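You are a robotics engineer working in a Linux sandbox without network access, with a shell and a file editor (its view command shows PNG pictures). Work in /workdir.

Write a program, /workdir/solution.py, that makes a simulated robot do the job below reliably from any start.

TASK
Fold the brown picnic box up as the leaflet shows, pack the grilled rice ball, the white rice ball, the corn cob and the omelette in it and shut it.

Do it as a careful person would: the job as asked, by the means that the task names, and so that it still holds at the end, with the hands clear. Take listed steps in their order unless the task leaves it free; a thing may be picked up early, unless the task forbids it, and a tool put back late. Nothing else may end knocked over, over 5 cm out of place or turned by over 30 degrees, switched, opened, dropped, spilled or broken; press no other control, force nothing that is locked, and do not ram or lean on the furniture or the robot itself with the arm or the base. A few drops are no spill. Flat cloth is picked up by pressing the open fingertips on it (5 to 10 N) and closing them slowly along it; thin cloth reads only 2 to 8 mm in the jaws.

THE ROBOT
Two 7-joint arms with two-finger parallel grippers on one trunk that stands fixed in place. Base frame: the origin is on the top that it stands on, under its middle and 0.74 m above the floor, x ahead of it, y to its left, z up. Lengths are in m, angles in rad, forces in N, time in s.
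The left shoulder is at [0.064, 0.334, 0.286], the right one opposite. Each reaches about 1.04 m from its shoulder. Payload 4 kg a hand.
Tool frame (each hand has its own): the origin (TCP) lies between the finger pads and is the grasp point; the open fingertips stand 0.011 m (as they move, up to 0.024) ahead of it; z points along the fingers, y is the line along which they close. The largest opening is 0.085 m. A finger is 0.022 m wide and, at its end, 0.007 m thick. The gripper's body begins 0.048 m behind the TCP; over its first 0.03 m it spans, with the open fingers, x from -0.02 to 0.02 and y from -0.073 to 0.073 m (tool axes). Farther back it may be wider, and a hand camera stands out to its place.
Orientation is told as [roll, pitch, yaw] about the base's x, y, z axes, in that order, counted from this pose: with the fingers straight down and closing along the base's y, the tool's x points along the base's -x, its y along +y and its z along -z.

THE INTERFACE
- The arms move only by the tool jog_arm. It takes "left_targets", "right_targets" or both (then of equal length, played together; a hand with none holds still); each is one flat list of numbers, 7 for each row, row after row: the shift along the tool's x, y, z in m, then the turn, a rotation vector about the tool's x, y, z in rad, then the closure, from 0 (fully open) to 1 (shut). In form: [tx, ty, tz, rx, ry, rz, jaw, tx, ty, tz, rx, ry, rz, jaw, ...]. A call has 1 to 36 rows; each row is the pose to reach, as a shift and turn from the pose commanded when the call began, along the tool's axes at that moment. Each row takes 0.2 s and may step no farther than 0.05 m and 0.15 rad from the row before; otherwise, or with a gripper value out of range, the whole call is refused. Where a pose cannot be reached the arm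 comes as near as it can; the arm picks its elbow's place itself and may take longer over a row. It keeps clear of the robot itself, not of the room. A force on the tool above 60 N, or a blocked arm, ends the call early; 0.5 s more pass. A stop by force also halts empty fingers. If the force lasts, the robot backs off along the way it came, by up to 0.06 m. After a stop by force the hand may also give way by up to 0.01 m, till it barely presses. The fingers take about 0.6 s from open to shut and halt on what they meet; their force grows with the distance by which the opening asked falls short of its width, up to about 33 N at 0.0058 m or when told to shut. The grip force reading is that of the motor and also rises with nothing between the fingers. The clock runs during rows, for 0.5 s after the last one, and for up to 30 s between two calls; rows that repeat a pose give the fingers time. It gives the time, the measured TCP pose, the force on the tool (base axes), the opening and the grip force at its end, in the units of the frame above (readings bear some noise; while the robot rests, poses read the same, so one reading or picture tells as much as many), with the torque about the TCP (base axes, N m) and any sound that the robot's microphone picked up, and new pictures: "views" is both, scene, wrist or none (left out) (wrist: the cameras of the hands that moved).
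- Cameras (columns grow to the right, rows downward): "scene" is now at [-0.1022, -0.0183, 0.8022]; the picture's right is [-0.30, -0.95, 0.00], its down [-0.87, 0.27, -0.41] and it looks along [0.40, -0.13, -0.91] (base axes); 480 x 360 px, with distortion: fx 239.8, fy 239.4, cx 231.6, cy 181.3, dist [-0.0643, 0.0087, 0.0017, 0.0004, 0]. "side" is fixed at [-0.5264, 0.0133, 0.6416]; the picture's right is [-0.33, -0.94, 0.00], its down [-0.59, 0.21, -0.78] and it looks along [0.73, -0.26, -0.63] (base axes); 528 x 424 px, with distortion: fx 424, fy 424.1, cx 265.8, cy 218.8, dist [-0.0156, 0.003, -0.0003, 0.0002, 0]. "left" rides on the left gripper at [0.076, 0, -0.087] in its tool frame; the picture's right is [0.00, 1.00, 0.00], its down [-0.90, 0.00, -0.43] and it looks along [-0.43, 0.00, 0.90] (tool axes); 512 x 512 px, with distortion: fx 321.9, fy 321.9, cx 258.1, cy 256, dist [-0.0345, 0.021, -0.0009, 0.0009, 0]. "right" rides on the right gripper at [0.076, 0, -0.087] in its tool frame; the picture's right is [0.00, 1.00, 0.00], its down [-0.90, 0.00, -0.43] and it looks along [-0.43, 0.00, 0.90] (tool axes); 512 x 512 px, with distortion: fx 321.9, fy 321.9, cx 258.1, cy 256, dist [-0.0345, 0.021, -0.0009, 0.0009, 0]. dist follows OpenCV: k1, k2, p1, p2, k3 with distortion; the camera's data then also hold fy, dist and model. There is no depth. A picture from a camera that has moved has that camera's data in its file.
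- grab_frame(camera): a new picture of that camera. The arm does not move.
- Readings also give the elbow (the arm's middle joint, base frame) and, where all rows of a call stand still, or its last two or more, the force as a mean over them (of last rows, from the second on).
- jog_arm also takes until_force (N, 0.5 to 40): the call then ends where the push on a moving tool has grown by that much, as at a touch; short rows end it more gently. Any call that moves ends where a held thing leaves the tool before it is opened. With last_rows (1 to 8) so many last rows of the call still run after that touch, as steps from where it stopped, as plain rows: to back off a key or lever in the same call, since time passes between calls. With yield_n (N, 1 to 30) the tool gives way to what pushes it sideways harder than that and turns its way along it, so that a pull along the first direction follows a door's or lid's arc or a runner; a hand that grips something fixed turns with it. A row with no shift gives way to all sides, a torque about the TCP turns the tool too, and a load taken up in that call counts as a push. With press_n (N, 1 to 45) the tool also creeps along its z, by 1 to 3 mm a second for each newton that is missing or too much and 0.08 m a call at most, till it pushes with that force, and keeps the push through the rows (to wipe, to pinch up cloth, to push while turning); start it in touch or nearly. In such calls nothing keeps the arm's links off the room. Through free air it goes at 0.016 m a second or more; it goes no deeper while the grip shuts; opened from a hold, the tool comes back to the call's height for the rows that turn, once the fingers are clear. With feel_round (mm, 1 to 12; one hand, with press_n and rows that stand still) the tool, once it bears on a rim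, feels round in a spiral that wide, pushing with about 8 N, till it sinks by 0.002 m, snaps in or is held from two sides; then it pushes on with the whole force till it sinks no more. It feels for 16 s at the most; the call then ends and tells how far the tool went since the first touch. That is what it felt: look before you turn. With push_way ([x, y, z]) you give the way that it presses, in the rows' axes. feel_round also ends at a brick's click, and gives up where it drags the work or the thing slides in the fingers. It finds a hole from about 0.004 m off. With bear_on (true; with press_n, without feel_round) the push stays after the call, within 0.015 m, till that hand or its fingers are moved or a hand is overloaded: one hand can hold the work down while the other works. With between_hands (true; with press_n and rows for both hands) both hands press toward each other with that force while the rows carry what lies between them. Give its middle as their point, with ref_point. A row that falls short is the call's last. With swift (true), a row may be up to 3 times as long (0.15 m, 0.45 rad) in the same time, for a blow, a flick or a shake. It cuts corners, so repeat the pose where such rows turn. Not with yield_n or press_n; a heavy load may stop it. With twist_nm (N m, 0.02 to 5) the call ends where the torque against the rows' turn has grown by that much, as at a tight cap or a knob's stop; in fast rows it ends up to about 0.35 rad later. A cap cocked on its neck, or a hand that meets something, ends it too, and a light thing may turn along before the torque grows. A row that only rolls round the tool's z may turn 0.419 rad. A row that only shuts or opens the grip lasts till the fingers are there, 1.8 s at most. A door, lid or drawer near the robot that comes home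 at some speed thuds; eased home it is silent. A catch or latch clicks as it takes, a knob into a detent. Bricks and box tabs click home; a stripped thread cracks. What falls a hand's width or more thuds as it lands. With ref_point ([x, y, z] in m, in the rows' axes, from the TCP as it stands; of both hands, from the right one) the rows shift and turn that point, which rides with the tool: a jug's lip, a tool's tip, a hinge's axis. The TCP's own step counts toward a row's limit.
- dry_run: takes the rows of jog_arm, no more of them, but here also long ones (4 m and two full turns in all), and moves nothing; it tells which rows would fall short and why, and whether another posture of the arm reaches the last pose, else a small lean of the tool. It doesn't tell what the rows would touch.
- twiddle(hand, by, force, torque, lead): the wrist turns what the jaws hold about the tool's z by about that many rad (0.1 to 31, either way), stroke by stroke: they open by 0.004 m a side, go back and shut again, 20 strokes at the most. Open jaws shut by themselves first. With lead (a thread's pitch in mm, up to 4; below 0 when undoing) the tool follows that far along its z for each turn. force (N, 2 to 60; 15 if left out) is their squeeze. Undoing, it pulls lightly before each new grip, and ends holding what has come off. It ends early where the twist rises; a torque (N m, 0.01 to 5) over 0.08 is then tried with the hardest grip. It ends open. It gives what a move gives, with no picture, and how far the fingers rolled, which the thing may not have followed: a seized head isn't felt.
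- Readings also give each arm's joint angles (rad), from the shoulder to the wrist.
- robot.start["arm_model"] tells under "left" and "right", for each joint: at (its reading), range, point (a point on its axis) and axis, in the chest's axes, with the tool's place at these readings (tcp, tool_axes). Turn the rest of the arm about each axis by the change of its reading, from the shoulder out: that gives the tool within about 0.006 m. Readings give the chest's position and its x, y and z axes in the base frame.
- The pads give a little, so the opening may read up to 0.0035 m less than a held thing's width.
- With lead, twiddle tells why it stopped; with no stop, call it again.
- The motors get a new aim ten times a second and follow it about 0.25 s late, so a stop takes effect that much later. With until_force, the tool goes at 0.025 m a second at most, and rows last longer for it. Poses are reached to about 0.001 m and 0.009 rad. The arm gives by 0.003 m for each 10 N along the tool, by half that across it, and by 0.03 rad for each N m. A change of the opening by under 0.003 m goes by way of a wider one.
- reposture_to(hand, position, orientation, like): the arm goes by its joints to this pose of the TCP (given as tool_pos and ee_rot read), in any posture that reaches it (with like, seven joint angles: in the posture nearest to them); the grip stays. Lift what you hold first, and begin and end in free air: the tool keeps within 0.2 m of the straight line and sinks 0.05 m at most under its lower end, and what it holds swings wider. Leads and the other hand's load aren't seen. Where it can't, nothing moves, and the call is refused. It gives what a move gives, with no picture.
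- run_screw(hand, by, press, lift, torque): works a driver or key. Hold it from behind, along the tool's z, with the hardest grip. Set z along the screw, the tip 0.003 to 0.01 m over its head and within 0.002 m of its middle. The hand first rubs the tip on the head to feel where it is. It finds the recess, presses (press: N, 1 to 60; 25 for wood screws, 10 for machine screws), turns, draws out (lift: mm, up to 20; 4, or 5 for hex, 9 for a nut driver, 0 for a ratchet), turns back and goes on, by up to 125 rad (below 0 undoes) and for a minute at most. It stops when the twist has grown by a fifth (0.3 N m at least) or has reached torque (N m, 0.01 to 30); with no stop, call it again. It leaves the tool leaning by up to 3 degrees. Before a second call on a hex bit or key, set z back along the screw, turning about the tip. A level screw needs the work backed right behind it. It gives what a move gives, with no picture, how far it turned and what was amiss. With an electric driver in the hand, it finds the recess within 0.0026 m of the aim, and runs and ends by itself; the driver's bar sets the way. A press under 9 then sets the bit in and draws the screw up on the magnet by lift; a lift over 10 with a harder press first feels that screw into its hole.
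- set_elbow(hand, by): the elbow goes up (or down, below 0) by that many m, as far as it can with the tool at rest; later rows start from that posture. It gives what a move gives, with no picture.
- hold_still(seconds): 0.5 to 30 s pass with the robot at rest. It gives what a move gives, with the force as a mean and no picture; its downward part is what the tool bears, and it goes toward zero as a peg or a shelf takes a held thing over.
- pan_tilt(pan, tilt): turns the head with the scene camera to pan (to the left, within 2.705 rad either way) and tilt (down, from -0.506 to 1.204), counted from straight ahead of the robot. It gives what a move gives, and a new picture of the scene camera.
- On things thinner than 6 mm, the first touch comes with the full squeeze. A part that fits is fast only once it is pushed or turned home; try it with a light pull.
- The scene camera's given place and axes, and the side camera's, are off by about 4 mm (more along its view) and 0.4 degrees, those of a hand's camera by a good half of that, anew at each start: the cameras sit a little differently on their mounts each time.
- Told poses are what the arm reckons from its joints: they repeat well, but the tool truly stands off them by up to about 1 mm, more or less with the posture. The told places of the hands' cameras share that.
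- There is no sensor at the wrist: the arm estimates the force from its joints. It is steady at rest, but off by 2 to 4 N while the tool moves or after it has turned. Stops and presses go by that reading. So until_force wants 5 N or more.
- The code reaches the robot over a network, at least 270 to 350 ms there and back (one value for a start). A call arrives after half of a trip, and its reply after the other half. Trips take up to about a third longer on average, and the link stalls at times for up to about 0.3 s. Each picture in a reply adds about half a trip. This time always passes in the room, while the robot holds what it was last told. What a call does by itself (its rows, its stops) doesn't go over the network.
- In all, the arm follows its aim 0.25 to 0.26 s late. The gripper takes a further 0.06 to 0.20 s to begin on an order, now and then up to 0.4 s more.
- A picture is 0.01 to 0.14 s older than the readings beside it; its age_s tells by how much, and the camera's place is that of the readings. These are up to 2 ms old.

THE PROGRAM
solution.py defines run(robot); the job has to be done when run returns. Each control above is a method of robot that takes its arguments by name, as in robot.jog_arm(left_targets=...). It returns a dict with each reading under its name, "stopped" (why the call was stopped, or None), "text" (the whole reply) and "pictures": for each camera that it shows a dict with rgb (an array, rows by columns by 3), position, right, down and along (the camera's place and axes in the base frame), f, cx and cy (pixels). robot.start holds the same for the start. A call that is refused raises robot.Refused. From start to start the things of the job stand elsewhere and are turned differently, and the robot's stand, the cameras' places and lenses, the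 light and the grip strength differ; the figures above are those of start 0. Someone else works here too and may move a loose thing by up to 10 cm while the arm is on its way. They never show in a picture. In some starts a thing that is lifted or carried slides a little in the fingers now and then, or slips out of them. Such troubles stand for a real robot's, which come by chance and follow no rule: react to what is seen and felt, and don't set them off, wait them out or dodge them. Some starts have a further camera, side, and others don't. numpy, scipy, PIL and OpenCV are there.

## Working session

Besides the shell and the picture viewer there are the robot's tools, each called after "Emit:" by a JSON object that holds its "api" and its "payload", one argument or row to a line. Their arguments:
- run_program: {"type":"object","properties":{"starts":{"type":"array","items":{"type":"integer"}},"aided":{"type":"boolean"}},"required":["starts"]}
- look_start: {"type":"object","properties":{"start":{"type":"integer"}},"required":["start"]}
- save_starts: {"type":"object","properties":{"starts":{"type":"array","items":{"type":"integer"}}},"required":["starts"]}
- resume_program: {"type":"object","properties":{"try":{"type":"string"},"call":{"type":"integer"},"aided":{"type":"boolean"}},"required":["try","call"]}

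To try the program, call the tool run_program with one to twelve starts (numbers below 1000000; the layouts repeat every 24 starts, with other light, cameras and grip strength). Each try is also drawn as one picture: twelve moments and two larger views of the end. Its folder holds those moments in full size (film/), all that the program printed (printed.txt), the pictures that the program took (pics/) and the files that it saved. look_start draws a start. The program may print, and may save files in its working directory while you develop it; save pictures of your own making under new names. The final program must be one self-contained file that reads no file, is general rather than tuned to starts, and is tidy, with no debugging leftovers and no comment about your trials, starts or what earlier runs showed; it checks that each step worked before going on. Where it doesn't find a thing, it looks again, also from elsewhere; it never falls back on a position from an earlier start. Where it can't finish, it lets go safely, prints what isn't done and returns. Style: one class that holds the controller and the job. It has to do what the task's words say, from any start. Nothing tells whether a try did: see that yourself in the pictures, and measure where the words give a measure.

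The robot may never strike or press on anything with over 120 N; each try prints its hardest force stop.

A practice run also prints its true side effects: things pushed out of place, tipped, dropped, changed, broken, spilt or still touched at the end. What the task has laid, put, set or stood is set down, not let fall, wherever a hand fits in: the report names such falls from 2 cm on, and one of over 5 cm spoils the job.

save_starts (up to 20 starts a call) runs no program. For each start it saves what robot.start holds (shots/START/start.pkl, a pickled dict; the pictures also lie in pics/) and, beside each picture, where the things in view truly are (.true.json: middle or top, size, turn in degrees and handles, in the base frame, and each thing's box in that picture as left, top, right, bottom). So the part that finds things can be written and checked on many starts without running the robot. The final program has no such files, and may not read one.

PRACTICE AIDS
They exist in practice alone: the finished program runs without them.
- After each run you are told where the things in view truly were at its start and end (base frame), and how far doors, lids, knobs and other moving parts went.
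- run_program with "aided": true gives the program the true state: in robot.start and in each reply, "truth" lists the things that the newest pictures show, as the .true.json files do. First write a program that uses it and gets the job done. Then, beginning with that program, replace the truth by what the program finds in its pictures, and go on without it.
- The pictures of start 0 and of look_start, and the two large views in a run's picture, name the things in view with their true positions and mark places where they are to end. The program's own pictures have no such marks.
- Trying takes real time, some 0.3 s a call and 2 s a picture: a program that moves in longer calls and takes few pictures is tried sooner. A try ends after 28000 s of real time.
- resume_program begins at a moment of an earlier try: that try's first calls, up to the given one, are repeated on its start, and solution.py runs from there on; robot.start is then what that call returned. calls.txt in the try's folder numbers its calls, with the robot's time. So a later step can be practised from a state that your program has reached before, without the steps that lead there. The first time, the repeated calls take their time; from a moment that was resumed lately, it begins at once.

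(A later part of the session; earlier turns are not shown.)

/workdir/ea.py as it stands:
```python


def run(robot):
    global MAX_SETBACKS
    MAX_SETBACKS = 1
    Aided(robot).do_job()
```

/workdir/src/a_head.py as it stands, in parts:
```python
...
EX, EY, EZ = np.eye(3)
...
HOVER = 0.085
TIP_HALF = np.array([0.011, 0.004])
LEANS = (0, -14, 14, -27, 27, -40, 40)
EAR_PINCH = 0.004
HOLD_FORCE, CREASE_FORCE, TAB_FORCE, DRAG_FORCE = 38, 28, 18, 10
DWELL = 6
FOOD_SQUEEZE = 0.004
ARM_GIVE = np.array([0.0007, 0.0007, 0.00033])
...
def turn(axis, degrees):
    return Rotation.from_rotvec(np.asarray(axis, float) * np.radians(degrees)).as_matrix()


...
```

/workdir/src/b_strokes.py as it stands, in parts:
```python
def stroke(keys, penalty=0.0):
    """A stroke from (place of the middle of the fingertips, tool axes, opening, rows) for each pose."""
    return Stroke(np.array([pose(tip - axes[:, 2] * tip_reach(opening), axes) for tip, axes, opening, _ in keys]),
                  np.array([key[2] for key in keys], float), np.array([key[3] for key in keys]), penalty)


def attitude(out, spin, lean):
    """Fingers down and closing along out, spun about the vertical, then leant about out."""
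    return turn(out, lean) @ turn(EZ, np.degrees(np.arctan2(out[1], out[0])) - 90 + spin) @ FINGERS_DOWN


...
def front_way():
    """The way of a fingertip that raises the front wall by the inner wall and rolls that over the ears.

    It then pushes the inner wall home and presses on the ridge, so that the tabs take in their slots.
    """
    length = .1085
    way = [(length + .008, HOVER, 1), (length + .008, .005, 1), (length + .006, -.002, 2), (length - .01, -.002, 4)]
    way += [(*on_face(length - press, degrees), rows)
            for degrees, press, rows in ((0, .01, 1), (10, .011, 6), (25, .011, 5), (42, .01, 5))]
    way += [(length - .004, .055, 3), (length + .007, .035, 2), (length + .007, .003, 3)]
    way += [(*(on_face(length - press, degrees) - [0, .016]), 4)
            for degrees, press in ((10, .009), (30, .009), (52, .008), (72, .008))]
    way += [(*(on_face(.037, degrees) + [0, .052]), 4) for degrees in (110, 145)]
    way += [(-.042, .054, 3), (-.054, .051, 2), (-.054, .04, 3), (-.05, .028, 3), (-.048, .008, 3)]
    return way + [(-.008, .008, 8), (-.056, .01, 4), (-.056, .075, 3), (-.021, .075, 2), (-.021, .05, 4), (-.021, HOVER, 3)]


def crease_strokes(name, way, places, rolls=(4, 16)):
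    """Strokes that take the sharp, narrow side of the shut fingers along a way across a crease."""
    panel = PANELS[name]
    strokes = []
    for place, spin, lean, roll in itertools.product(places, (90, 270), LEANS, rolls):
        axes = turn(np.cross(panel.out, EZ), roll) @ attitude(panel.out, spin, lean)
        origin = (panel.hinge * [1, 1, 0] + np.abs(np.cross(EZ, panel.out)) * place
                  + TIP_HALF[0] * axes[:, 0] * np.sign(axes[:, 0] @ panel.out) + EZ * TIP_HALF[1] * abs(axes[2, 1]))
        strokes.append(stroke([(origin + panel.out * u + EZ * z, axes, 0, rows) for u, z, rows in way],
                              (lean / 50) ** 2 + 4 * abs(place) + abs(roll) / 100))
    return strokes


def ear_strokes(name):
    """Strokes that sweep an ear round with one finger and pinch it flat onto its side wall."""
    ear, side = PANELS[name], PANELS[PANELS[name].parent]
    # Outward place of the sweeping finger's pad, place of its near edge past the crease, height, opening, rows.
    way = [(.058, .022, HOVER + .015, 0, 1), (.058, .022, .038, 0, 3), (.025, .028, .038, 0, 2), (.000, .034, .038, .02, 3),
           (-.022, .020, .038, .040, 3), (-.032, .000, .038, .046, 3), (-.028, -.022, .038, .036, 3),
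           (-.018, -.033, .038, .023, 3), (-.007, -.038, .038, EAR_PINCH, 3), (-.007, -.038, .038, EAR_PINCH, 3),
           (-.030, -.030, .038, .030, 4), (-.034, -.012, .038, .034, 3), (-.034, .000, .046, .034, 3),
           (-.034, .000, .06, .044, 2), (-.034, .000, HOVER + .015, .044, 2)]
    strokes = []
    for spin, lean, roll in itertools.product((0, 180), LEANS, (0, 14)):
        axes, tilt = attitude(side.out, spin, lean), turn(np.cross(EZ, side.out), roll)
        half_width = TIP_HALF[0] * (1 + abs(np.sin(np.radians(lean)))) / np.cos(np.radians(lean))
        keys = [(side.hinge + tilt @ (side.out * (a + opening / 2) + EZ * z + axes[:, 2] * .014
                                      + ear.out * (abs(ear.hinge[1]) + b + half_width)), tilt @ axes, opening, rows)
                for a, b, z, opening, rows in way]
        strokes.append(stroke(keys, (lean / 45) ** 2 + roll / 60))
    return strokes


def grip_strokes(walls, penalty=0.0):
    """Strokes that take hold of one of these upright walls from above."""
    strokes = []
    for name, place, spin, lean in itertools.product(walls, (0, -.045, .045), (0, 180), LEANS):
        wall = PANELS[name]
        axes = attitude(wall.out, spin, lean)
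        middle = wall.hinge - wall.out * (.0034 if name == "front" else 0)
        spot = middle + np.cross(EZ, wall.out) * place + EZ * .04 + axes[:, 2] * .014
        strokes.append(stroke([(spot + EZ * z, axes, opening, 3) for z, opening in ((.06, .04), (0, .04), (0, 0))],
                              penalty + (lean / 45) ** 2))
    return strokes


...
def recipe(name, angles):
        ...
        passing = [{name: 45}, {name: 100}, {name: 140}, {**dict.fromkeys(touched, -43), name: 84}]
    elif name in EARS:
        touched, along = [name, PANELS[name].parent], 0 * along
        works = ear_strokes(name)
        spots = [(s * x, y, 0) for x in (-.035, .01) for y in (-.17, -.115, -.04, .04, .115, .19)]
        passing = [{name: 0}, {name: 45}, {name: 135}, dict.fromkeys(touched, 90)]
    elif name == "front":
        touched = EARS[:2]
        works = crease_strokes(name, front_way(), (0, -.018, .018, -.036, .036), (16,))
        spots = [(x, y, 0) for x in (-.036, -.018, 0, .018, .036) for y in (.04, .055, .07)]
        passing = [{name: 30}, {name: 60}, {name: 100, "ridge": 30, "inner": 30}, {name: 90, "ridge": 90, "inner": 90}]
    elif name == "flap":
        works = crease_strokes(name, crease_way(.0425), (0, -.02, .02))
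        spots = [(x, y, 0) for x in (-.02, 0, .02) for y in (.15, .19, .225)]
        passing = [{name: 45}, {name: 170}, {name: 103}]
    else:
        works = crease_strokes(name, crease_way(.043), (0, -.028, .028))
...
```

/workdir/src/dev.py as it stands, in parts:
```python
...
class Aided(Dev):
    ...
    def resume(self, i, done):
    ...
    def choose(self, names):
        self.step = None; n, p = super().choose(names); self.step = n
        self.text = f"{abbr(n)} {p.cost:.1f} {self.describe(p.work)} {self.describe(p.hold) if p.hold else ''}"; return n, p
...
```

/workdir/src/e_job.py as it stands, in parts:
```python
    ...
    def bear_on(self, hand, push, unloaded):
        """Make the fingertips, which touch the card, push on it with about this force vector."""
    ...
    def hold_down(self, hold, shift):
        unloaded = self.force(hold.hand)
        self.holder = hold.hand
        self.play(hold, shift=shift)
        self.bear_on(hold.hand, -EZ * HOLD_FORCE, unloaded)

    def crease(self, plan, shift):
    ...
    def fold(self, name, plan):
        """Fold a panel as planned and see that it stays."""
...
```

Emit:
{"api": "run_program", "payload": {
  "starts": [5,13,18],
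  "aided": true
}}

```text
start 5: the program ran to its end; ended at 448 s after 203 calls; force stops 0; side effects: none; picture: runs/045_start5/film.png
truly, at the start (base frame, m): brown picnic box middle [0.32, -0.366, 0.002], turned 67.0 degrees; grilled rice ball middle [0.591, -0.538, 0.025], turned 5.0 degrees; brown picnic box inside top [0.318, -0.365, 0.003], turned 67.0 degrees; white rice ball middle [0.662, -0.392, 0.025], turned -33.0 degrees; corn cob middle [0.626, -0.469, 0.026], turned -25.0 degrees; omelette middle [0.693, -0.322, 0.023], turned -19.0 degrees; leaflet middle [0.484, -0.069, 0.133], turned -47.0 degrees; brown picnic box inner wall middle [0.476, -0.431, 0.002], turned to -0.0 degrees (shut 90.0, open 0.0); brown picnic box wall top middle [0.45, -0.42, 0.002], turned to -0.0 degrees (shut 90.0, open 0.0); brown picnic box left front ear middle [0.38, -0.513, 0.002], turned to -0.0 degrees (shut 90.0, open 0.0); brown picnic box front wall middle [0.423, -0.409, 0.002], turned to -0.0 degrees (shut 90.0, open 0.0); pale serving board middle [0.642, -0.433, 0.006], turned -25.0 degrees; brown picnic box left side middle [0.276, -0.469, 0.002], turned to 0.0 degrees (shut 90.0, open 0.0); brown picnic box right front ear middle [0.467, -0.306, 0.002], turned to -0.0 degrees (shut 90.0, open 0.0); brown picnic box right side middle [0.363, -0.262, 0.002], turned to 0.0 degrees (shut 90.0, open 0.0); brown picnic box left back ear middle [0.173, -0.426, 0.002], turned to 0.0 degrees (shut 90.0, open 0.0)
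truly, at the end (base frame, m): brown picnic box middle [0.323, -0.3, 0.002], turned 43.0 degrees; grilled rice ball middle [0.591, -0.538, 0.025], turned 5.0 degrees; brown picnic box inside top [0.322, -0.299, 0.003], turned 43.0 degrees; white rice ball middle [0.662, -0.392, 0.025], turned -33.0 degrees; corn cob middle [0.626, -0.469, 0.026], turned -25.0 degrees; omelette middle [0.693, -0.322, 0.023], turned -19.0 degrees; tissue box lid middle [0.208, 0.648, 0.438], turned 140.0 degrees; wooden tissue box middle [0.208, 0.648, 0.409], turned 140.0 degrees; tissue pack middle [0.208, 0.648, 0.401], turned 140.0 degrees
truly, parts that move: brown picnic box inner wall turns from 90 (shut) to 0 (open) degrees: -0 at the start, -0.7 to 48.3 on the way, 31.1 at the end; brown picnic box wall top turns from 90 (shut) to 0 (open) degrees: -0 at the start, -0.6 to 98.4 on the way, 52.6 at the end; brown picnic box left front ear turns from 90 (shut) to 0 (open) degrees: -0 at the start, -69.8 to 95 on the way, 89.5 at the end; brown picnic box front wall turns from 90 (shut) to 0 (open) degrees: -0 at the start, -0.1 to 90.5 on the way, 48.3 at the end; brown picnic box left side turns from 90 (shut) to 0 (open) degrees: 0 at the start, 0 to 158.2 on the way, 91.4 at the end; brown picnic box right front ear turns from 90 (shut) to 0 (open) degrees: -0 at the start, -78.9 to 94.2 on the way, 89.3 at the end; brown picnic box right side turns from 90 (shut) to 0 (open) degrees: 0 at the start, 0 to 161.5 on the way, 90.1 at the end; brown picnic box left back ear turns from 90 (shut) to 0 (open) degrees: 0 at the start, -69.7 to 89.9 on the way, 89.5 at the end
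solution.py:968: RuntimeWarning: invalid value encountered in arccos
  off_axis = np.degrees(np.arccos(unit(line) @ self.camera(name)[:3, 2]))
#44 ls 0.6 r(-157,-0)z(-0.1,0.2)x(-1.0,0.0) l(55,-0)z(-0.5,0.3)x(-0.7,-0.7) -> lbe=-37 lfe=-37 ls=82 drift(7.7,-0.1,-0.2) (322.7,-358.9,67.1)
#65 rs 0.6 l(157,0)z(0.1,-0.2)x(1.0,-0.0) r(-55,-0)z(0.2,0.3)x(-1.0,0.0) -> rbe=-45 rfe=-45 rs=83 drift(0.2,-1.6,-0.4) (324.2,-359.3,66.7)
#81 lfe 0.1 r(-145,-116)z(0.0,0.0)x(-0.0,-1.0) l(35,115)z(0.0,0.0)x(-0.7,-0.7) -> lfe=90 ls=89 drift(4.5,1.4,0.3) (324.7,-354.6,67.0)
#97 rbe 0.1 l(145,116)z(0.0,0.0)x(-0.0,-1.0) r(10,-170)z(0.0,0.0)x(-1.0,0.0) -> rbe=90 rs=91 drift(-0.5,1.3,0.0) (323.3,-354.7,67.1)
#114 rfe 0.2 r(145,-116)z(0.0,0.0)x(-0.0,-1.0) l(-35,40)z(-0.3,-0.2)x(-0.7,-0.7) -> rfe=90 drift(5.8,4.1,-0.2) (321.8,-347.7,66.9)
#132 lbe 0.9 r(-145,130)z(-0.0,0.5)x(-0.0,-0.9) l(35,190)z(-0.2,0.3)x(0.7,-0.7) -> lbe=90 ls=92 drift(2.9,0.0,-0.0) (322.9,-345.0,66.9)
#146   shift 4 miss (0.9,-0.2,0.2) (323.6,-302.5,43.1)
#175 front 1.4 r(0,-214)z(-0.2,-0.3)x(-0.0,-1.0) l(0,70)z(0.0,-0.7)x(0.0,0.7) -> front=48 inner=31 ridge=53 drift(1.2,2.1,0.1) (323.1,-300.1,43.2)
Trying again: BAD front.
#175   recover front 1.4 r(0,-214)z(-0.2,-0.3)x(-0.0,-1.0) l(0,70)z(0.0,-0.7)x(0.0,0.7) (323.1,-300.1,43.2)
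Stopped: the hands cannot get at the front. Not done: front, right wing, left wing, flap, back, grilled rice ball, white rice ball, corn cob, omelette, lid.
#203 END front=48 inner=31 lbe=90 lfe=90 ls=91 ridge=53 rbe=89 rfe=89 rs=90 real 548 (323.0,-300.0,43.0)

start 13: the program ran to its end; ended at 276 s after 133 calls; force stops 1, the hardest at 60 N; side effects: none; picture: runs/045_start13/film.png
truly, at the start (base frame, m): brown picnic box middle [0.288, -0.327, 0.002], turned 54.0 degrees; grilled rice ball middle [0.429, -0.551, 0.025], turned -38.0 degrees; brown picnic box inside top [0.286, -0.326, 0.003], turned 54.0 degrees; white rice ball middle [0.58, -0.493, 0.025], turned -76.0 degrees; corn cob middle [0.501, -0.524, 0.026], turned -68.0 degrees; omelette middle [0.651, -0.464, 0.023], turned -62.0 degrees; leaflet middle [0.383, 0.0, 0.133], turned -48.0 degrees; pale serving board middle [0.537, -0.51, 0.006], turned -68.0 degrees; brown picnic box left front ear middle [0.313, -0.484, 0.002], turned to -0.0 degrees (shut 90.0, open 0.0); brown picnic box inner wall middle [0.425, -0.427, 0.002], turned to -0.0 degrees (shut 90.0, open 0.0); brown picnic box wall top middle [0.402, -0.411, 0.002], turned to -0.0 degrees (shut 90.0, open 0.0); brown picnic box front wall middle [0.378, -0.394, 0.002], turned to -0.0 degrees (shut 90.0, open 0.0); brown picnic box right back ear middle [0.264, -0.171, 0.002], turned to 0.0 degrees (shut 90.0, open 0.0); brown picnic box right lid wing middle [0.168, -0.114, 0.002], turned to 0.0 degrees (shut 90.0, open 0.0); brown picnic box right side middle [0.354, -0.237, 0.002], turned to 0.0 degrees (shut 90.0, open 0.0); brown picnic box left side middle [0.222, -0.418, 0.002], turned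 to 0.0 degrees (shut 90.0, open 0.0)
truly, at the end (base frame, m): brown picnic box middle [0.302, -0.333, 0.002], turned 67.0 degrees; grilled rice ball middle [0.429, -0.551, 0.025], turned -38.0 degrees; brown picnic box inside top [0.301, -0.333, 0.003], turned 67.0 degrees; white rice ball middle [0.58, -0.493, 0.025], turned -76.0 degrees; corn cob middle [0.501, -0.524, 0.026], turned -68.0 degrees; omelette middle [0.651, -0.464, 0.023], turned -62.0 degrees; tissue box lid middle [0.208, 0.648, 0.438], turned 140.0 degrees; wooden tissue box middle [0.208, 0.648, 0.409], turned 140.0 degrees; tissue pack middle [0.208, 0.648, 0.401], turned 140.0 degrees
truly, parts that move: brown picnic box left front ear turns from 90 (shut) to 0 (open) degrees: -0 at the start, -69.2 to -0 on the way, -33.9 at the end; brown picnic box inner wall turns from 90 (shut) to 0 (open) degrees: -0 at the start, -0 to 0.8 on the way, 0.2 at the end; brown picnic box wall top turns from 90 (shut) to 0 (open) degrees: -0 at the start, -0.7 to 0.1 on the way, -0.1 at the end; brown picnic box front wall turns from 90 (shut) to 0 (open) degrees: -0 at the start, -0.2 to 0.3 on the way, 0 at the end; brown picnic box right back ear turns from 90 (shut) to 0 (open) degrees: 0 at the start, -78.9 to 21 on the way, 2.8 at the end; brown picnic box right lid wing turns from 90 (shut) to 0 (open) degrees: 0 at the start, 0 to 0.2 on the way, 0.2 at the end; brown picnic box right side turns from 90 (shut) to 0 (open) degrees: 0 at the start, 0 to 161.5 on the way, 96.5 at the end; brown picnic box left side turns from 90 (shut) to 0 (open) degrees: 0 at the start, 0 to 158 on the way, 87.6 at the end
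#44 rs 0.9 l(157,0)z(0.1,-0.2)x(-1.0,0.0) r(-55,-0)z(0.3,0.5)x(0.1,-0.9) -> rbe=-45 rfe=-45 rs=83 drift(-0.6,-1.0,-0.2) (288.2,-328.4,53.6)
#57   shift 2 miss (-0.4,0.0,-0.0) (302.0,-314.7,61.6)
#79 ls 1.2 r(-157,-0)z(-0.1,0.2)x(-1.0,0.0) l(10,0)z(-0.5,-0.3)x(0.9,-0.1) -> lbe=-33 lfe=-34 ls=82 drift(5.8,3.3,-0.5) (302.0,-307.9,61.1)
Trying again: the left hand was stopped (stopped in row 15 (right hand): the force on the tool passed its limit at 60 N (the readings are from after the stop); the commanded pose is now the measured one).
#91   recover rbe 0.1 l(145,116)z(0.0,0.0)x(-0.0,-1.0) r(10,-170)z(0.0,0.0)x(-0.0,-1.0) (301.9,-307.9,61.1) 91:STOP stopped in row 15 (right hand): the force on the tool passed its limit
#118 rbe 0.0 l(145,116)z(0.0,0.0)x(-0.0,-1.0) r(-35,-170)z(0.0,0.0)x(-0.7,-0.7) -> rbe=3 drift(3.2,-1.9,-2.1) (302.0,-333.5,67.1)
Stopped: BAD right back ear. Not done: right front ear, left front ear, right back ear, left back ear, front, right wing, left wing, flap, back, grilled rice ball, white rice ball, corn cob, omelette, lid.
#133 END lbe=-33 lfe=-34 ls=82 rbe=3 rfe=-45 rs=96 real 324 (302.0,-333.0,67.0)

start 18: the program ran to its end; ended at 521 s after 248 calls; force stops 0; side effects: none; picture: runs/045_start18/film.png
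truly, at the start (base frame, m): brown picnic box middle [0.29, -0.365, 0.002], turned 47.0 degrees; grilled rice ball middle [0.578, -0.338, 0.025], turned -138.0 degrees; brown picnic box inside top [0.288, -0.364, 0.003], turned 47.0 degrees; white rice ball middle [0.61, -0.497, 0.025], turned -176.0 degrees; corn cob middle [0.592, -0.414, 0.026], turned -168.0 degrees; omelette middle [0.626, -0.572, 0.023], turned -162.0 degrees; leaflet middle [0.413, -0.004, 0.133], turned -32.0 degrees; brown picnic box inner wall middle [0.413, -0.481, 0.002], turned to -0.0 degrees (shut 90.0, open 0.0); brown picnic box wall top middle [0.393, -0.462, 0.002], turned to -0.0 degrees (shut 90.0, open 0.0); brown picnic box front wall middle [0.372, -0.442, 0.002], turned to -0.0 degrees (shut 90.0, open 0.0); brown picnic box right back ear middle [0.285, -0.207, 0.002], turned to 0.0 degrees (shut 90.0, open 0.0); brown picnic box right lid wing middle [0.197, -0.139, 0.002], turned to 0.0 degrees (shut 90.0, open 0.0); brown picnic box right front ear middle [0.448, -0.36, 0.002], turned to -0.0 degrees (shut 90.0, open 0.0); brown picnic box left front ear middle [0.295, -0.524, 0.002], turned to -0.0 degrees (shut 90.0, open 0.0); brown picnic box right side middle [0.366, -0.283, 0.002], turned to 0.0 degrees (shut 90.0, open 0.0); pale serving board middle [0.601, -0.452, 0.006], turned -168.0 degrees
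truly, at the end (base frame, m): brown picnic box middle [0.361, -0.431, 0.002], turned 34.0 degrees; grilled rice ball middle [0.578, -0.338, 0.025], turned -138.0 degrees; brown picnic box inside top [0.36, -0.43, 0.003], turned 34.0 degrees; white rice ball middle [0.61, -0.497, 0.025], turned -176.0 degrees; corn cob middle [0.592, -0.414, 0.026], turned -168.0 degrees; omelette middle [0.626, -0.572, 0.023], turned -162.0 degrees
truly, parts that move: brown picnic box inner wall turns from 90 (shut) to 0 (open) degrees: -0 at the start, -0.3 to 0.7 on the way, -0.3 at the end; brown picnic box wall top turns from 90 (shut) to 0 (open) degrees: -0 at the start, -0.3 to 1.1 on the way, -0.3 at the end; brown picnic box front wall turns from 90 (shut) to 0 (open) degrees: -0 at the start, -0.2 to 0.5 on the way, 0.4 at the end; brown picnic box right back ear turns from 90 (shut) to 0 (open) degrees: 0 at the start, -78.9 to 93.2 on the way, 88.9 at the end; brown picnic box right lid wing turns from 90 (shut) to 0 (open) degrees: 0 at the start, 0 to 0.4 on the way, 0.4 at the end; brown picnic box right front ear turns from 90 (shut) to 0 (open) degrees: -0 at the start, -78.9 to 92.1 on the way, 88.8 at the end; brown picnic box left front ear turns from 90 (shut) to 0 (open) degrees: -0 at the start, -69.9 to 92.6 on the way, 89.3 at the end; brown picnic box right side turns from 90 (shut) to 0 (open) degrees: 0 at the start, 0 to 161.6 on the way, 89.7 at the end
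#48 rs 0.9 l(157,35)z(0.1,0.0)x(1.0,-0.0) r(-55,35)z(0.3,0.5)x(-1.0,0.1) -> rbe=-45 rfe=-45 rs=83 drift(-0.1,-1.6,-0.1) (291.0,-366.1,46.7)
#61   shift 2 miss (0.4,0.8,-0.1) (318.6,-393.4,54.5)
#82 ls 0.9 r(-157,-0)z(-0.1,0.2)x(-1.0,0.0) l(10,0)z(-0.5,-0.3)x(0.9,-0.1) -> lbe=-35 lfe=-35 ls=82 drift(6.6,3.7,-0.1) (319.3,-385.9,54.4)
#98 rbe 0.1 l(145,116)z(0.0,0.0)x(-0.0,-1.0) r(-35,-115)z(0.0,0.0)x(-0.7,-0.7) -> rbe=89 drift(-0.0,1.3,0.1) (318.3,-385.1,54.5)
#116 lfe 0.2 r(-145,-116)z(0.0,0.0)x(-0.0,-1.0) l(35,190)z(0.0,0.0)x(-0.0,-1.0) -> lfe=90 ls=90 drift(1.8,2.1,0.1) (317.6,-382.2,54.5)
#134 rfe 0.4 r(145,-116)z(0.0,0.0)x(-0.0,-1.0) l(10,190)z(-0.3,0.2)x(-0.0,-1.0) -> rfe=90 drift(2.1,3.6,-0.3) (315.9,-378.5,54.1)
#153 lbe 0.9 r(-145,130)z(0.0,0.5)x(-0.0,-0.9) l(35,190)z(0.0,0.0)x(0.7,-0.7) -> lbe=90 drift(1.4,0.6,0.1) (316.4,-377.0,54.3)
#169   shift 5 miss (-0.1,-0.1,0.1) (372.3,-447.1,34.3)
#197 front 1.1 r(0,-214)z(-0.2,-0.3)x(-0.0,-1.0) l(0,70)z(0.0,-0.7)x(-0.0,-0.7) ->  drift(0.0,8.9,0.0) (367.4,-439.6,34.2) 184:STOP stopped in row 4 (left hand): the arm was blocked; the commanded pose 
Trying again: BAD front.
#197   recover front 1.1 r(0,-214)z(-0.2,-0.3)x(-0.0,-1.0) l(0,70)z(0.0,-0.7)x(-0.0,-0.7) (367.4,-439.6,34.2)
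#232 front 0.9 r(0,-214)z(-0.2,-0.3)x(-0.0,-1.0) l(-0,70)z(0.0,-0.7)x(-0.0,-0.7) ->  drift(-0.2,10.6,-0.1) (361.3,-431.0,34.2) 219:STOP stopped in row 4 (left hand): the arm was blocked; the commanded pose 
Stopped: BAD front. Not done: front, right wing, left wing, flap, back, grilled rice ball, white rice ball, corn cob, omelette, lid.
#248 END lbe=89 lfe=89 ls=92 rbe=89 rfe=89 rs=90 real 649 (361.0,-431.0,34.0)
```

```bash
cd /workdir; cat v/s1.txt v/s2.txt | grep -v ^Stopped
```

```text
Trying again: the hands cannot get at the front.
7 > rs:r0.6 > > ls:r1.6 rfe:r1.0 lbe:r1.3 lfe:r1.2 > rbe:l1.1 RECOVER | calls 124 t 100
3 > ls:r0.6 > rs:l1.2 rfe:l0.5 rbe:l1.2 lfe:l1.0 > lbe:r0.3 > fron:l1.5 flap:r0.6 > rw:l1.1 > > lw:l1.8 > back:l0.9 wrb:l0.8 cc:l0.9 grb:l1.1 > omel:r1.0 > lid:l1.3 | calls 333 t 160
14 > rs:l0.7 > ls:l1.1 rbe:l0.1 lbe:l0.2 rfe:l1.2 > lfe:r0.5 > fron:r1.2 flap:l0.3 lw:l0.5 rw:r1.1 back:l0.3 cc:r0.7 wrb:r0.7 grb:r1.0 omel:l1.4 > lid:r0.9 | calls 260 t 84
Trying again: the hands cannot get at the right wing.
0 > ls:l1.7 > rs:l2.0 rbe:l0.2 lbe:l0.5 rfe:r0.7 lfe:r1.2 > fron:l1.3 flap:l0.9 > lw:l2.1 RECOVER | calls 161 t 119
11 > rs:r1.1 > ls:l1.4 lbe:l0.7 > rbe:l0.7 rfe:l0.7 lfe:l1.1 > fron:l1.9 > rw:l0.8 > flap:l1.9 > > lw:l2.0 > back:l0.8 grb:l1.2 > wrb:l0.6 cc:l0.9 > omel:l0.8 > lid:l1.3 | calls 368 t 358
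16 > ls:l1.4 > rs:l1.5 rbe:l0.2 lbe:l0.3 rfe:l0.3 > lfe:l0.8 > fron:r1.3 flap:l0.3 lw:l1.1 > rw:l1.6 back:l0.2 cc:r0.2 wrb:r0.4 omel:r0.5 grb:l0.8 > lid:l1.0 | calls 250 t 153
17 rs:l0.8 > ls:l0.9 rbe:l0.3 lbe:l0.6 rfe:l0.9 > lfe:l0.8 > fron:r1.0 flap:l0.3 rw:l0.9 > lw:l1.8 back:l0.2 cc:r0.4 wrb:r0.5 omel:r0.5 grb:r0.7 lid:l0.7 | calls 236 t 54
20 ls:r1.5 > rs:l1.8 rfe:r0.4 rbe:l0.4 lbe:l0.9 lfe:r1.1 > fron:r1.4 > flap:l1.2 > lw:l0.6 > rw:r2.0 back:l0.6 cc:r0.4 grb:r0.5 wrb:r0.6 omel:r0.5 lid:r1.0 | calls 235 t 76
```

```bash
cd /workdir
sed -i 's/np.degrees(np.arccos(unit(line) @ self.camera(name)\[:3, 2\]))/np.degrees(np.arccos(min(unit(line) @ self.camera(name)[:3, 2], 1)))/' src/d_look.py
cat > er.py <<'E'


def run(robot):
    d = Aided(robot); d.resume(13, 'rs ls'); name = 'right back ear'; d.stepwise = {name: 1}
    try: d.fold(*d.choose([name]))
    except Trouble as t: print(t)
E
./mk er.py
```

```text
(no output)
```

Emit:
{"api": "resume_program", "payload": {
  "try": "045_start13",
  "call": 79,
  "aided": true
}}

```text
start 13: the program ran to its end; ended at 249 s after 75 calls; force stops 0; side effects: none; picture: runs/046_start13/film.png
truly, at the start (base frame, m): brown picnic box middle [0.288, -0.327, 0.002], turned 54.0 degrees; grilled rice ball middle [0.429, -0.551, 0.025], turned -38.0 degrees; brown picnic box inside top [0.286, -0.326, 0.003], turned 54.0 degrees; white rice ball middle [0.58, -0.493, 0.025], turned -76.0 degrees; corn cob middle [0.501, -0.524, 0.026], turned -68.0 degrees; omelette middle [0.651, -0.464, 0.023], turned -62.0 degrees; leaflet middle [0.383, 0.0, 0.133], turned -48.0 degrees; pale serving board middle [0.537, -0.51, 0.006], turned -68.0 degrees; brown picnic box left front ear middle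 [0.313, -0.484, 0.002], turned to -0.0 degrees (shut 90.0, open 0.0); brown picnic box inner wall middle [0.425, -0.427, 0.002], turned to -0.0 degrees (shut 90.0, open 0.0); brown picnic box wall top middle [0.402, -0.411, 0.002], turned to -0.0 degrees (shut 90.0, open 0.0); brown picnic box front wall middle [0.378, -0.394, 0.002], turned to -0.0 degrees (shut 90.0, open 0.0); brown picnic box right back ear middle [0.264, -0.171, 0.002], turned to 0.0 degrees (shut 90.0, open 0.0); brown picnic box right lid wing middle [0.168, -0.114, 0.002], turned to 0.0 degrees (shut 90.0, open 0.0); brown picnic box right side middle [0.354, -0.237, 0.002], turned to 0.0 degrees (shut 90.0, open 0.0); brown picnic box left side middle [0.222, -0.418, 0.002], turned to 0.0 degrees (shut 90.0, open 0.0)
truly, at the end (base frame, m): brown picnic box middle [0.301, -0.308, 0.002], turned 61.0 degrees; grilled rice ball middle [0.429, -0.551, 0.025], turned -38.0 degrees; brown picnic box inside top [0.3, -0.308, 0.003], turned 61.0 degrees; white rice ball middle [0.58, -0.493, 0.025], turned -76.0 degrees; corn cob middle [0.501, -0.524, 0.026], turned -68.0 degrees; omelette middle [0.651, -0.464, 0.023], turned -62.0 degrees; brown picnic box right back ear middle [0.266, -0.222, 0.026], turned to 113.3 degrees (shut 90.0, open 0.0); brown picnic box left front ear middle [0.345, -0.453, 0.025], turned to -33.7 degrees (shut 90.0, open 0.0); brown picnic box right side middle [0.342, -0.233, 0.027], turned to 92.1 degrees (shut 90.0, open 0.0); brown picnic box front wall middle [0.4, -0.362, 0.002], turned to 0.0 degrees (shut 90.0, open 0.0); brown picnic box wall top middle [0.425, -0.376, 0.002], turned to 0.8 degrees (shut 90.0, open 0.0); brown picnic box back wall middle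 [0.203, -0.255, 0.002], turned to -0.2 degrees (shut 90.0, open 0.0); brown picnic box inner wall middle [0.45, -0.39, 0.002], turned to -0.0 degrees (shut 90.0, open 0.0); brown picnic box left side middle [0.258, -0.387, 0.027], turned to 82.6 degrees (shut 90.0, open 0.0); brown picnic box right lid wing middle [0.155, -0.112, 0.002], turned to 0.0 degrees (shut 90.0, open 0.0); brown picnic box right front ear middle [0.443, -0.265, 0.028], turned to -44.8 degrees (shut 90.0, open 0.0)
truly, parts that move: brown picnic box left front ear turns from 90 (shut) to 0 (open) degrees: -0 at the start, -69.2 to -0 on the way, -33.7 at the end; brown picnic box inner wall turns from 90 (shut) to 0 (open) degrees: -0 at the start, -0 to -0 on the way, -0 at the end; brown picnic box wall top turns from 90 (shut) to 0 (open) degrees: -0 at the start, -0 to 0.8 on the way, 0.8 at the end; brown picnic box front wall turns from 90 (shut) to 0 (open) degrees: -0 at the start, -0.1 to 0.5 on the way, 0 at the end; brown picnic box right back ear turns from 90 (shut) to 0 (open) degrees: 0 at the start, -78.9 to 172 on the way, 113.3 at the end; brown picnic box right lid wing turns from 90 (shut) to 0 (open) degrees: 0 at the start, 0 to 0 on the way, 0 at the end; brown picnic box right side turns from 90 (shut) to 0 (open) degrees: 0 at the start, 0 to 161.5 on the way, 92.1 at the end; brown picnic box left side turns from 90 (shut) to 0 (open) degrees: 0 at the start, 0 to 158 on the way, 82.6 at the end
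  1 [145. 115.  26.] F [ 6.  1. -2.] [ 0.  5. 37.] w0.0 (0.0,-0.1,0.0) lfe=-34 ls=82 rbe=-45 rfe=-45 rs=90
  2 [112. 122.  25.] F [ 4.  1. -3.] [-0.  5. 38.] w0.0 (-0.1,-0.1,0.0) rbe=-14
  3 [ 97. 128.  26.] F [ 6.  1. -4.] [-0.  5. 37.] w19.6 (-0.1,-0.1,0.1) rbe=18 rs=93
  4 [ 86. 115.  26.] F [9. 4. 0.] [-0.  5. 37.] w39.2 (-0.1,-0.2,0.1) back=-2 rbe=54
  5 [78. 94. 26.] F [ 5.  2. -3.] [-1.  4. 37.] w46.4 (-0.1,-0.3,0.1) rbe=93 rs=91
  6 [77. 72. 25.] F [ 5.  1. -4.] [-1.  4. 37.] w35.6 (-0.1,-0.3,0.1) rbe=130 rs=88
  7 [80. 61. 26.] F [ 4.  1. -3.] [-1.  4. 37.] w22.9 (-0.1,-0.2,0.2) rbe=152
  8 [84. 59. 26.] F [9. 9. 1.] [-1.  4. 37.] w7.9 (-0.2,-0.3,0.2) rbe=172 rs=92
  9 [84. 59. 26.] F [8. 9. 1.] [-1.  4. 37.] w7.9 (-0.3,-0.3,0.2) 
  10 [72. 65. 26.] F [ 7. -1. -3.] [-1.  4. 36.] w30.8 (-0.3,-0.4,0.2) rbe=138
  11 [70. 82. 25.] F [ 8. -2. -4.] [-1.  4. 36.] w34.7 (-0.3,-0.3,0.2) rbe=114
  12 [70. 94. 34.] F [ 5. -1. -4.] [-1.  4. 36.] w34.4 (-0.7,-0.3,0.4) 
  13 [76. 95. 48.] F [ 4. -0. -4.] [-1.  4. 36.] w44.5 (-0.7,-0.3,0.4) 
  14 [76. 94. 88.] F [ 3. -1. -4.] [-1.  4. 36.] w44.5 (-0.7,-0.4,0.4) 
#75 rbe 0.1 l(145,116)z(0.0,0.0)x(-0.0,-1.0) r(-35,-115)z(0.0,0.0)x(-0.7,-0.7) -> rbe=113 drift(-0.9,0.4,0.3) (301.1,-308.4,61.4)
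BAD right back ear
```

```bash
cd /workdir
python3 - <<'E'
p='src/b_strokes.py'; s=open(p).read()
a=s.index('    # Outward place of the sweeping'); b=s.index('def grip_strokes')
s=s[:a]+'''    # Outward place of the sweeping finger's pad, place of its near edge past the crease, height, opening, roll, rows.
    # The finger pushes low down and far from the crease, or the wall would tip and the ear dig in.
    way = [(.060, .024, .1, 0, 0, 1), (.060, .024, .036, 0, 0, 3), (.030, .034, .036, 0, 6, 2),
           (.008, .045, .035, .008, 12, 2), (-.012, .042, .035, .024, 14, 2), (-.028, .024, .036, .042, 10, 2),
           (-.032, .000, .038, .046, 3, 3), (-.028, -.022, .038, .036, 0, 3), (-.018, -.033, .038, .023, 0, 3),
           (-.007, -.038, .038, EAR_PINCH, 0, 3), (-.007, -.038, .038, EAR_PINCH, 0, 3),
           (-.030, -.030, .038, .030, 0, 4), (-.034, -.012, .038, .034, 0, 3), (-.034, .000, .046, .034, 0, 3),
           (-.034, .000, .06, .044, 0, 2), (-.034, .000, .1, .044, 0, 2)]
    strokes = []
    for spin, lean in itertools.product((0, 180), LEANS):
        half_width = TIP_HALF[0] * (1 + abs(np.sin(np.radians(lean)))) / np.cos(np.radians(lean))
        keys = []
        for a, b, z, opening, roll, rows in way:
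            axes = turn(np.cross(EZ, side.out), roll) @ attitude(side.out, spin, lean)
            pad = side.hinge + side.out * a + EZ * z + ear.out * (abs(ear.hinge[1]) + b + half_width)
            across = axes[:, 1] * np.sign(axes[:, 1] @ side.out)
            keys.append((pad + across * opening / 2 + axes[:, 2] * .014, axes, opening, rows))
        strokes.append(stroke(keys, (lean / 45) ** 2))
    return strokes


'''+s[b:]
open(p,'w').write(s)
p='src/e_job.py'; s=open(p).read()
s=s.replace('''        self.bear_on(hold.hand, -EZ * HOLD_FORCE, unloaded)
''','''        lever = WRIST_LEVER * np.linalg.norm(hold.stroke.poses[-1][:2, 2])
        self.bear_on(hold.hand, -EZ * min(HOLD_FORCE, WRIST_TORQUE / (lever + 1e-3)), unloaded)
''')
open(p,'w').write(s)
p='src/a_head.py'; s=open(p).read()
s=s.replace('DWELL = 6\n','WRIST_TORQUE, WRIST_LEVER = 7.0, 0.33\nDWELL = 6\n')
open(p,'w').write(s)
E
sed -i "s/d.resume(13, 'rs ls'); name = 'right back ear'; d.stepwise = {name: 1}/d.resume(5, 'rs ls rfe lfe rbe lbe'); name = 'front'; d.stepwise = {name: 12}/" er.py; ./mk er.py; cut -c1-150 runs/03[01]_start5/printed.txt | tail -22
```

```text
off (373.0,-416.7,30.2) front=52 inner=38 ridge=57 r tip [ 0.3 -3.6 29.9] err [ 0.4 -1.2 -0.5] F [ 4.2 -1.6  0.9] w 0.0
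   > {'stops so far: 1, the hardest at 60 N'}
  bear [-0.2  0.2 24.1]
  bear [ 1.7  2.  31.9]
  bear [ 0.6  0.3 35.5]
15 [ -0. -87.  94.] F [ 5. -1.  3.] w 0.0 (358.9,-389.2,30.0) front=78 inner=7 ridge=35
16 [ -0. -69.  81.] F [ 4. -5.  5.] w 0.0 (359.0,-389.2,30.0) front=90 inner=9 ridge=42
17 [  0. -56.  60.] F [ 5. -3.  8.] w 0.0 (358.9,-389.2,30.0) inner=19 ridge=70
18 [  0. -44.  56.] F [ 4. -3.  6.] w 0.0 (359.0,-389.3,30.0) inner=22 ridge=73
19 [ -0. -43.  45.] F [5. 2. 6.] w 0.0 (359.0,-389.2,30.0) ridge=83
20 [  0. -47.  34.] F [ 5.  1. 10.] w 0.0 (359.0,-389.4,30.0) inner=28 ridge=98
21 [  0. -48.  13.] F [5. 2. 6.] w 0.0 (359.1,-389.6,30.0) inner=54
r at [ 0.005 -0.207] z[-0.24 -0.27 -0.93] x[-0.  -1.   0.3] l at [0.    0.088] z[-0.   -0.74 -0.67] x[-0.  -0.7  0.7]
0 (359.0,-389.8,30.1) front=89 inner=60 ridge=97[ 7.  0. 35.] r tip [ -0.3 -51.8  11.8] err [-0.2  2.3 -0.2] F [5.7 2.6 2.6] w 0.0
1 (359.1,-390.1,30.0) front=89 inner=62 ridge=97[ 6. -1. 35.] r tip [ -0.3 -54.1  11.3] err [-0.4  4.7 -0.7] F [6.6 9.7 3.6] w 0.0
2 (359.2,-391.0,29.9) front=89 inner=63 ridge=96[ 6. -3. 35.] r tip [ -0.2 -54.4  11.4] err [-0.7  8.2 -0.5] F [ 5.6 15.7  4.4] w 0.0
3 (359.9,-392.9,29.8) front=89 inner=65 ridge=95[ 7. -6. 33.] r tip [ -0.3 -54.9  12.4] err [-1.3 10.7  0.5] F [ 5.  20.5  6.8] w 0.0
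4 (361.0,-394.6,29.7) front=89 inner=67 ridge=94[  6. -11.  32.] r tip [ -0.4 -55.7  13.4] err [-1.5 12.9  1.5] F [ 4.9 26.6  9.8] w 0.0
5 (362.0,-396.3,29.5) front=89 inner=80 ridge=85[  5. -15.  29.] r tip [ -0.4 -56.4  13.6] err [-1.7 15.   1.7] F [ 4.6 29.5 10.4] w 0.0
6 (362.5,-397.2,29.5) front=89 inner=92 ridge=77[  4. -17.  30.] r tip [ -0.5 -61.3  14.4] err [-1.7 14.2  2.5] F [ 5.7 28.1 12.2] w 0.0
7 (362.7,-397.6,29.4) front=90 inner=109 ridge=70[  4. -17.  30.] r tip [ -0.5 -65.   14.5] err [-2.  14.9  2.6] F [ 4.2 28.3 12.1] w 0.0
off (362.6,-396.7,29.3) front=90 inner=99 ridge=80[  5. -14.  29.] r tip [  0.2 -31.4  12.5] err [-0.6  0.2  0.5] F [ 6.2 -1.1  2.2] w 0.0
```

Emit:
{"api": "resume_program", "payload": {
  "try": "045_start5",
  "call": 146,
  "aided": true
}}

```text
start 5: the program ran to its end; ended at 448 s after 104 calls; force stops 0; side effects: none; picture: runs/047_start5/film.png
truly, at the start (base frame, m): brown picnic box middle [0.32, -0.366, 0.002], turned 67.0 degrees; grilled rice ball middle [0.591, -0.538, 0.025], turned 5.0 degrees; brown picnic box inside top [0.318, -0.365, 0.003], turned 67.0 degrees; white rice ball middle [0.662, -0.392, 0.025], turned -33.0 degrees; corn cob middle [0.626, -0.469, 0.026], turned -25.0 degrees; omelette middle [0.693, -0.322, 0.023], turned -19.0 degrees; leaflet middle [0.484, -0.069, 0.133], turned -47.0 degrees; brown picnic box inner wall middle [0.476, -0.431, 0.002], turned to -0.0 degrees (shut 90.0, open 0.0); brown picnic box wall top middle [0.45, -0.42, 0.002], turned to -0.0 degrees (shut 90.0, open 0.0); brown picnic box left front ear middle [0.38, -0.513, 0.002], turned to -0.0 degrees (shut 90.0, open 0.0); brown picnic box front wall middle [0.423, -0.409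, 0.002], turned to -0.0 degrees (shut 90.0, open 0.0); pale serving board middle [0.642, -0.433, 0.006], turned -25.0 degrees; brown picnic box left side middle [0.276, -0.469, 0.002], turned to 0.0 degrees (shut 90.0, open 0.0); brown picnic box right front ear middle [0.467, -0.306, 0.002], turned to -0.0 degrees (shut 90.0, open 0.0); brown picnic box right side middle [0.363, -0.262, 0.002], turned to 0.0 degrees (shut 90.0, open 0.0); brown picnic box left back ear middle [0.173, -0.426, 0.002], turned to 0.0 degrees (shut 90.0, open 0.0)
truly, at the end (base frame, m): brown picnic box middle [0.336, -0.311, 0.002], turned 43.0 degrees; grilled rice ball middle [0.591, -0.538, 0.025], turned 5.0 degrees; brown picnic box inside top [0.334, -0.31, 0.003], turned 43.0 degrees; white rice ball middle [0.662, -0.392, 0.025], turned -33.0 degrees; corn cob middle [0.626, -0.469, 0.026], turned -25.0 degrees; omelette middle [0.693, -0.322, 0.023], turned -19.0 degrees; brown picnic box inner wall middle [0.401, -0.382, 0.063], turned to 34.5 degrees (shut 90.0, open 0.0); brown picnic box wall top middle [0.415, -0.397, 0.045], turned to 56.2 degrees (shut 90.0, open 0.0); brown picnic box front wall middle [0.405, -0.387, 0.022], turned to 51.4 degrees (shut 90.0, open 0.0); brown picnic box right front ear middle [0.434, -0.334, 0.027], turned to 89.2 degrees (shut 90.0, open 0.0); brown picnic box left front ear middle [0.351, -0.411, 0.026], turned to 89.5 degrees (shut 90.0, open 0.0); brown picnic box right back ear middle [0.321, -0.211, 0.027], turned to 89.1 degrees (shut 90.0, open 0.0); brown picnic box left back ear middle [0.237, -0.289, 0.026], turned to 89.4 degrees (shut 90.0, open 0.0); brown picnic box back wall middle [0.259, -0.229, 0.002], turned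 to 0.0 degrees (shut 90.0, open 0.0); brown picnic box right side middle [0.399, -0.253, 0.027], turned to 90.2 degrees (shut 90.0, open 0.0); brown picnic box left side middle [0.273, -0.37, 0.027], turned to 91.4 degrees (shut 90.0, open 0.0)
truly, parts that move: brown picnic box inner wall turns from 90 (shut) to 0 (open) degrees: -0 at the start, -0.6 to 65.1 on the way, 34.5 at the end; brown picnic box wall top turns from 90 (shut) to 0 (open) degrees: -0 at the start, -0.6 to 98.2 on the way, 56.2 at the end; brown picnic box left front ear turns from 90 (shut) to 0 (open) degrees: -0 at the start, -69.8 to 95 on the way, 89.5 at the end; brown picnic box front wall turns from 90 (shut) to 0 (open) degrees: -0 at the start, -0.1 to 90.5 on the way, 51.4 at the end; brown picnic box left side turns from 90 (shut) to 0 (open) degrees: 0 at the start, 0 to 158.2 on the way, 91.4 at the end; brown picnic box right front ear turns from 90 (shut) to 0 (open) degrees: -0 at the start, -78.9 to 94.2 on the way, 89.2 at the end; brown picnic box right side turns from 90 (shut) to 0 (open) degrees: 0 at the start, 0 to 161.5 on the way, 90.2 at the end; brown picnic box left back ear turns from 90 (shut) to 0 (open) degrees: 0 at the start, -69.7 to 89.9 on the way, 89.4 at the end
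  12 [  -0. -190.   41.] F [ 6. -8.  4.] [-1.  6. 27.] w0.0 (-0.1,1.4,-0.0) front=8 inner=13 lbe=90 lfe=90 ls=92 ridge=26 rbe=89 rfe=90 rs=90
  13 [  -0. -162.   69.] F [ 5. -5.  3.] [-2.  7. 27.] w0.0 (-0.1,1.5,-0.0) front=25 ridge=38
  14 [  -1. -131.   85.] F [ 6. -4.  2.] [-1.  7. 28.] w0.0 (-0.0,1.3,-0.0) front=44 inner=11 ridge=42
  15 [ -0. -88.  94.] F [ 4. -3.  3.] [-0.  7. 27.] w0.0 (-0.0,1.2,-0.0) front=77 inner=7 ridge=36
  16 [  0. -70.  81.] F [ 5. -5.  5.] [-0.  7. 27.] w0.0 (-0.1,1.2,-0.0) front=90 ridge=42
  17 [  1. -57.  60.] F [ 6. -3.  8.] [ 0.  7. 26.] w0.0 (-0.1,1.1,-0.0) inner=20 ridge=70
  18 [  0. -45.  56.] F [ 3. -3.  5.] [ 0.  7. 26.] w0.0 (0.0,1.1,-0.0) inner=22 ridge=73
  19 [  0. -44.  45.] F [ 4. -1.  6.] [-0.  6. 26.] w0.0 (-0.0,1.0,-0.1) ridge=83
  20 [  0. -48.  34.] F [4. 0. 9.] [-0.  6. 26.] w0.0 (-0.0,1.1,-0.1) inner=29 ridge=98
  21 [  0. -49.  13.] F [ 5. -0.  5.] [-1.  5. 25.] w0.0 (-0.1,1.0,-0.0) inner=55
  22 [  1. -57.  17.] F [ 5. 19. 21.] [-1. -8. 21.] w0.0 (1.2,-23.0,-0.2) inner=65 ridge=95
  23 [ -2. -19.  15.] F [ 5. -2.  2.] [-1. -7. 21.] w0.0 (1.2,-22.4,-0.0) front=52 inner=34 ridge=56
  24 [ -1. -19.  79.] F [ 4. -2.  3.] [-1. -6. 22.] w0.0 (1.1,-22.0,-0.3) 
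  25 [  1. -60.  79.] F [ 5. -1.  1.] [-1. -4. 22.] w0.0 (1.2,-21.5,-0.2) 
  26 [  1. -61.  54.] F [ 5. -1.  3.] [-1. -4. 22.] w0.0 (1.2,-21.2,-0.2) 
  27 [  1. -61.  89.] F [ 5. -1.  2.] [-0. -3. 22.] w0.0 (1.2,-20.9,-0.1) 
#104 front 1.4 r(0,-214)z(-0.2,-0.3)x(-0.0,-1.0) l(0,70)z(0.0,-0.7)x(0.0,0.7) -> front=51 inner=34 ridge=56 drift(2.7,-14.6,-0.2) (335.6,-311.3,42.9)
BAD front
```

```bash
cd /workdir
python3 - <<'E'
p='src/b_strokes.py'; s=open(p).read()
a=s.index('    way += [(-.042, .054, 3)'); b=s.index('def crease_strokes')
s=s[:a]+'''    way += [(-.046, .056, 3), (-.066, .049, 3), (-.061, .038, 3), (-.048, .033, 3), (-.037, .031, 3), (-.027, .031, 3),
            (-.018, .031, 3), (-.018, .016, 4)]
    return way + [(-.04, .018, 3), (-.04, .075, 3), (-.015, .075, 2), (-.015, .052, 4), (-.015, HOVER, 3)]


'''+s[b:]
s=s.replace("-.036, .036), (16,))","-.036, .036), (4,))")
open(p,'w').write(s)
E
sed -i "s/{name: 12}/{name: 14}/" er.py; ./mk er.py
```

```text
(no output)
```

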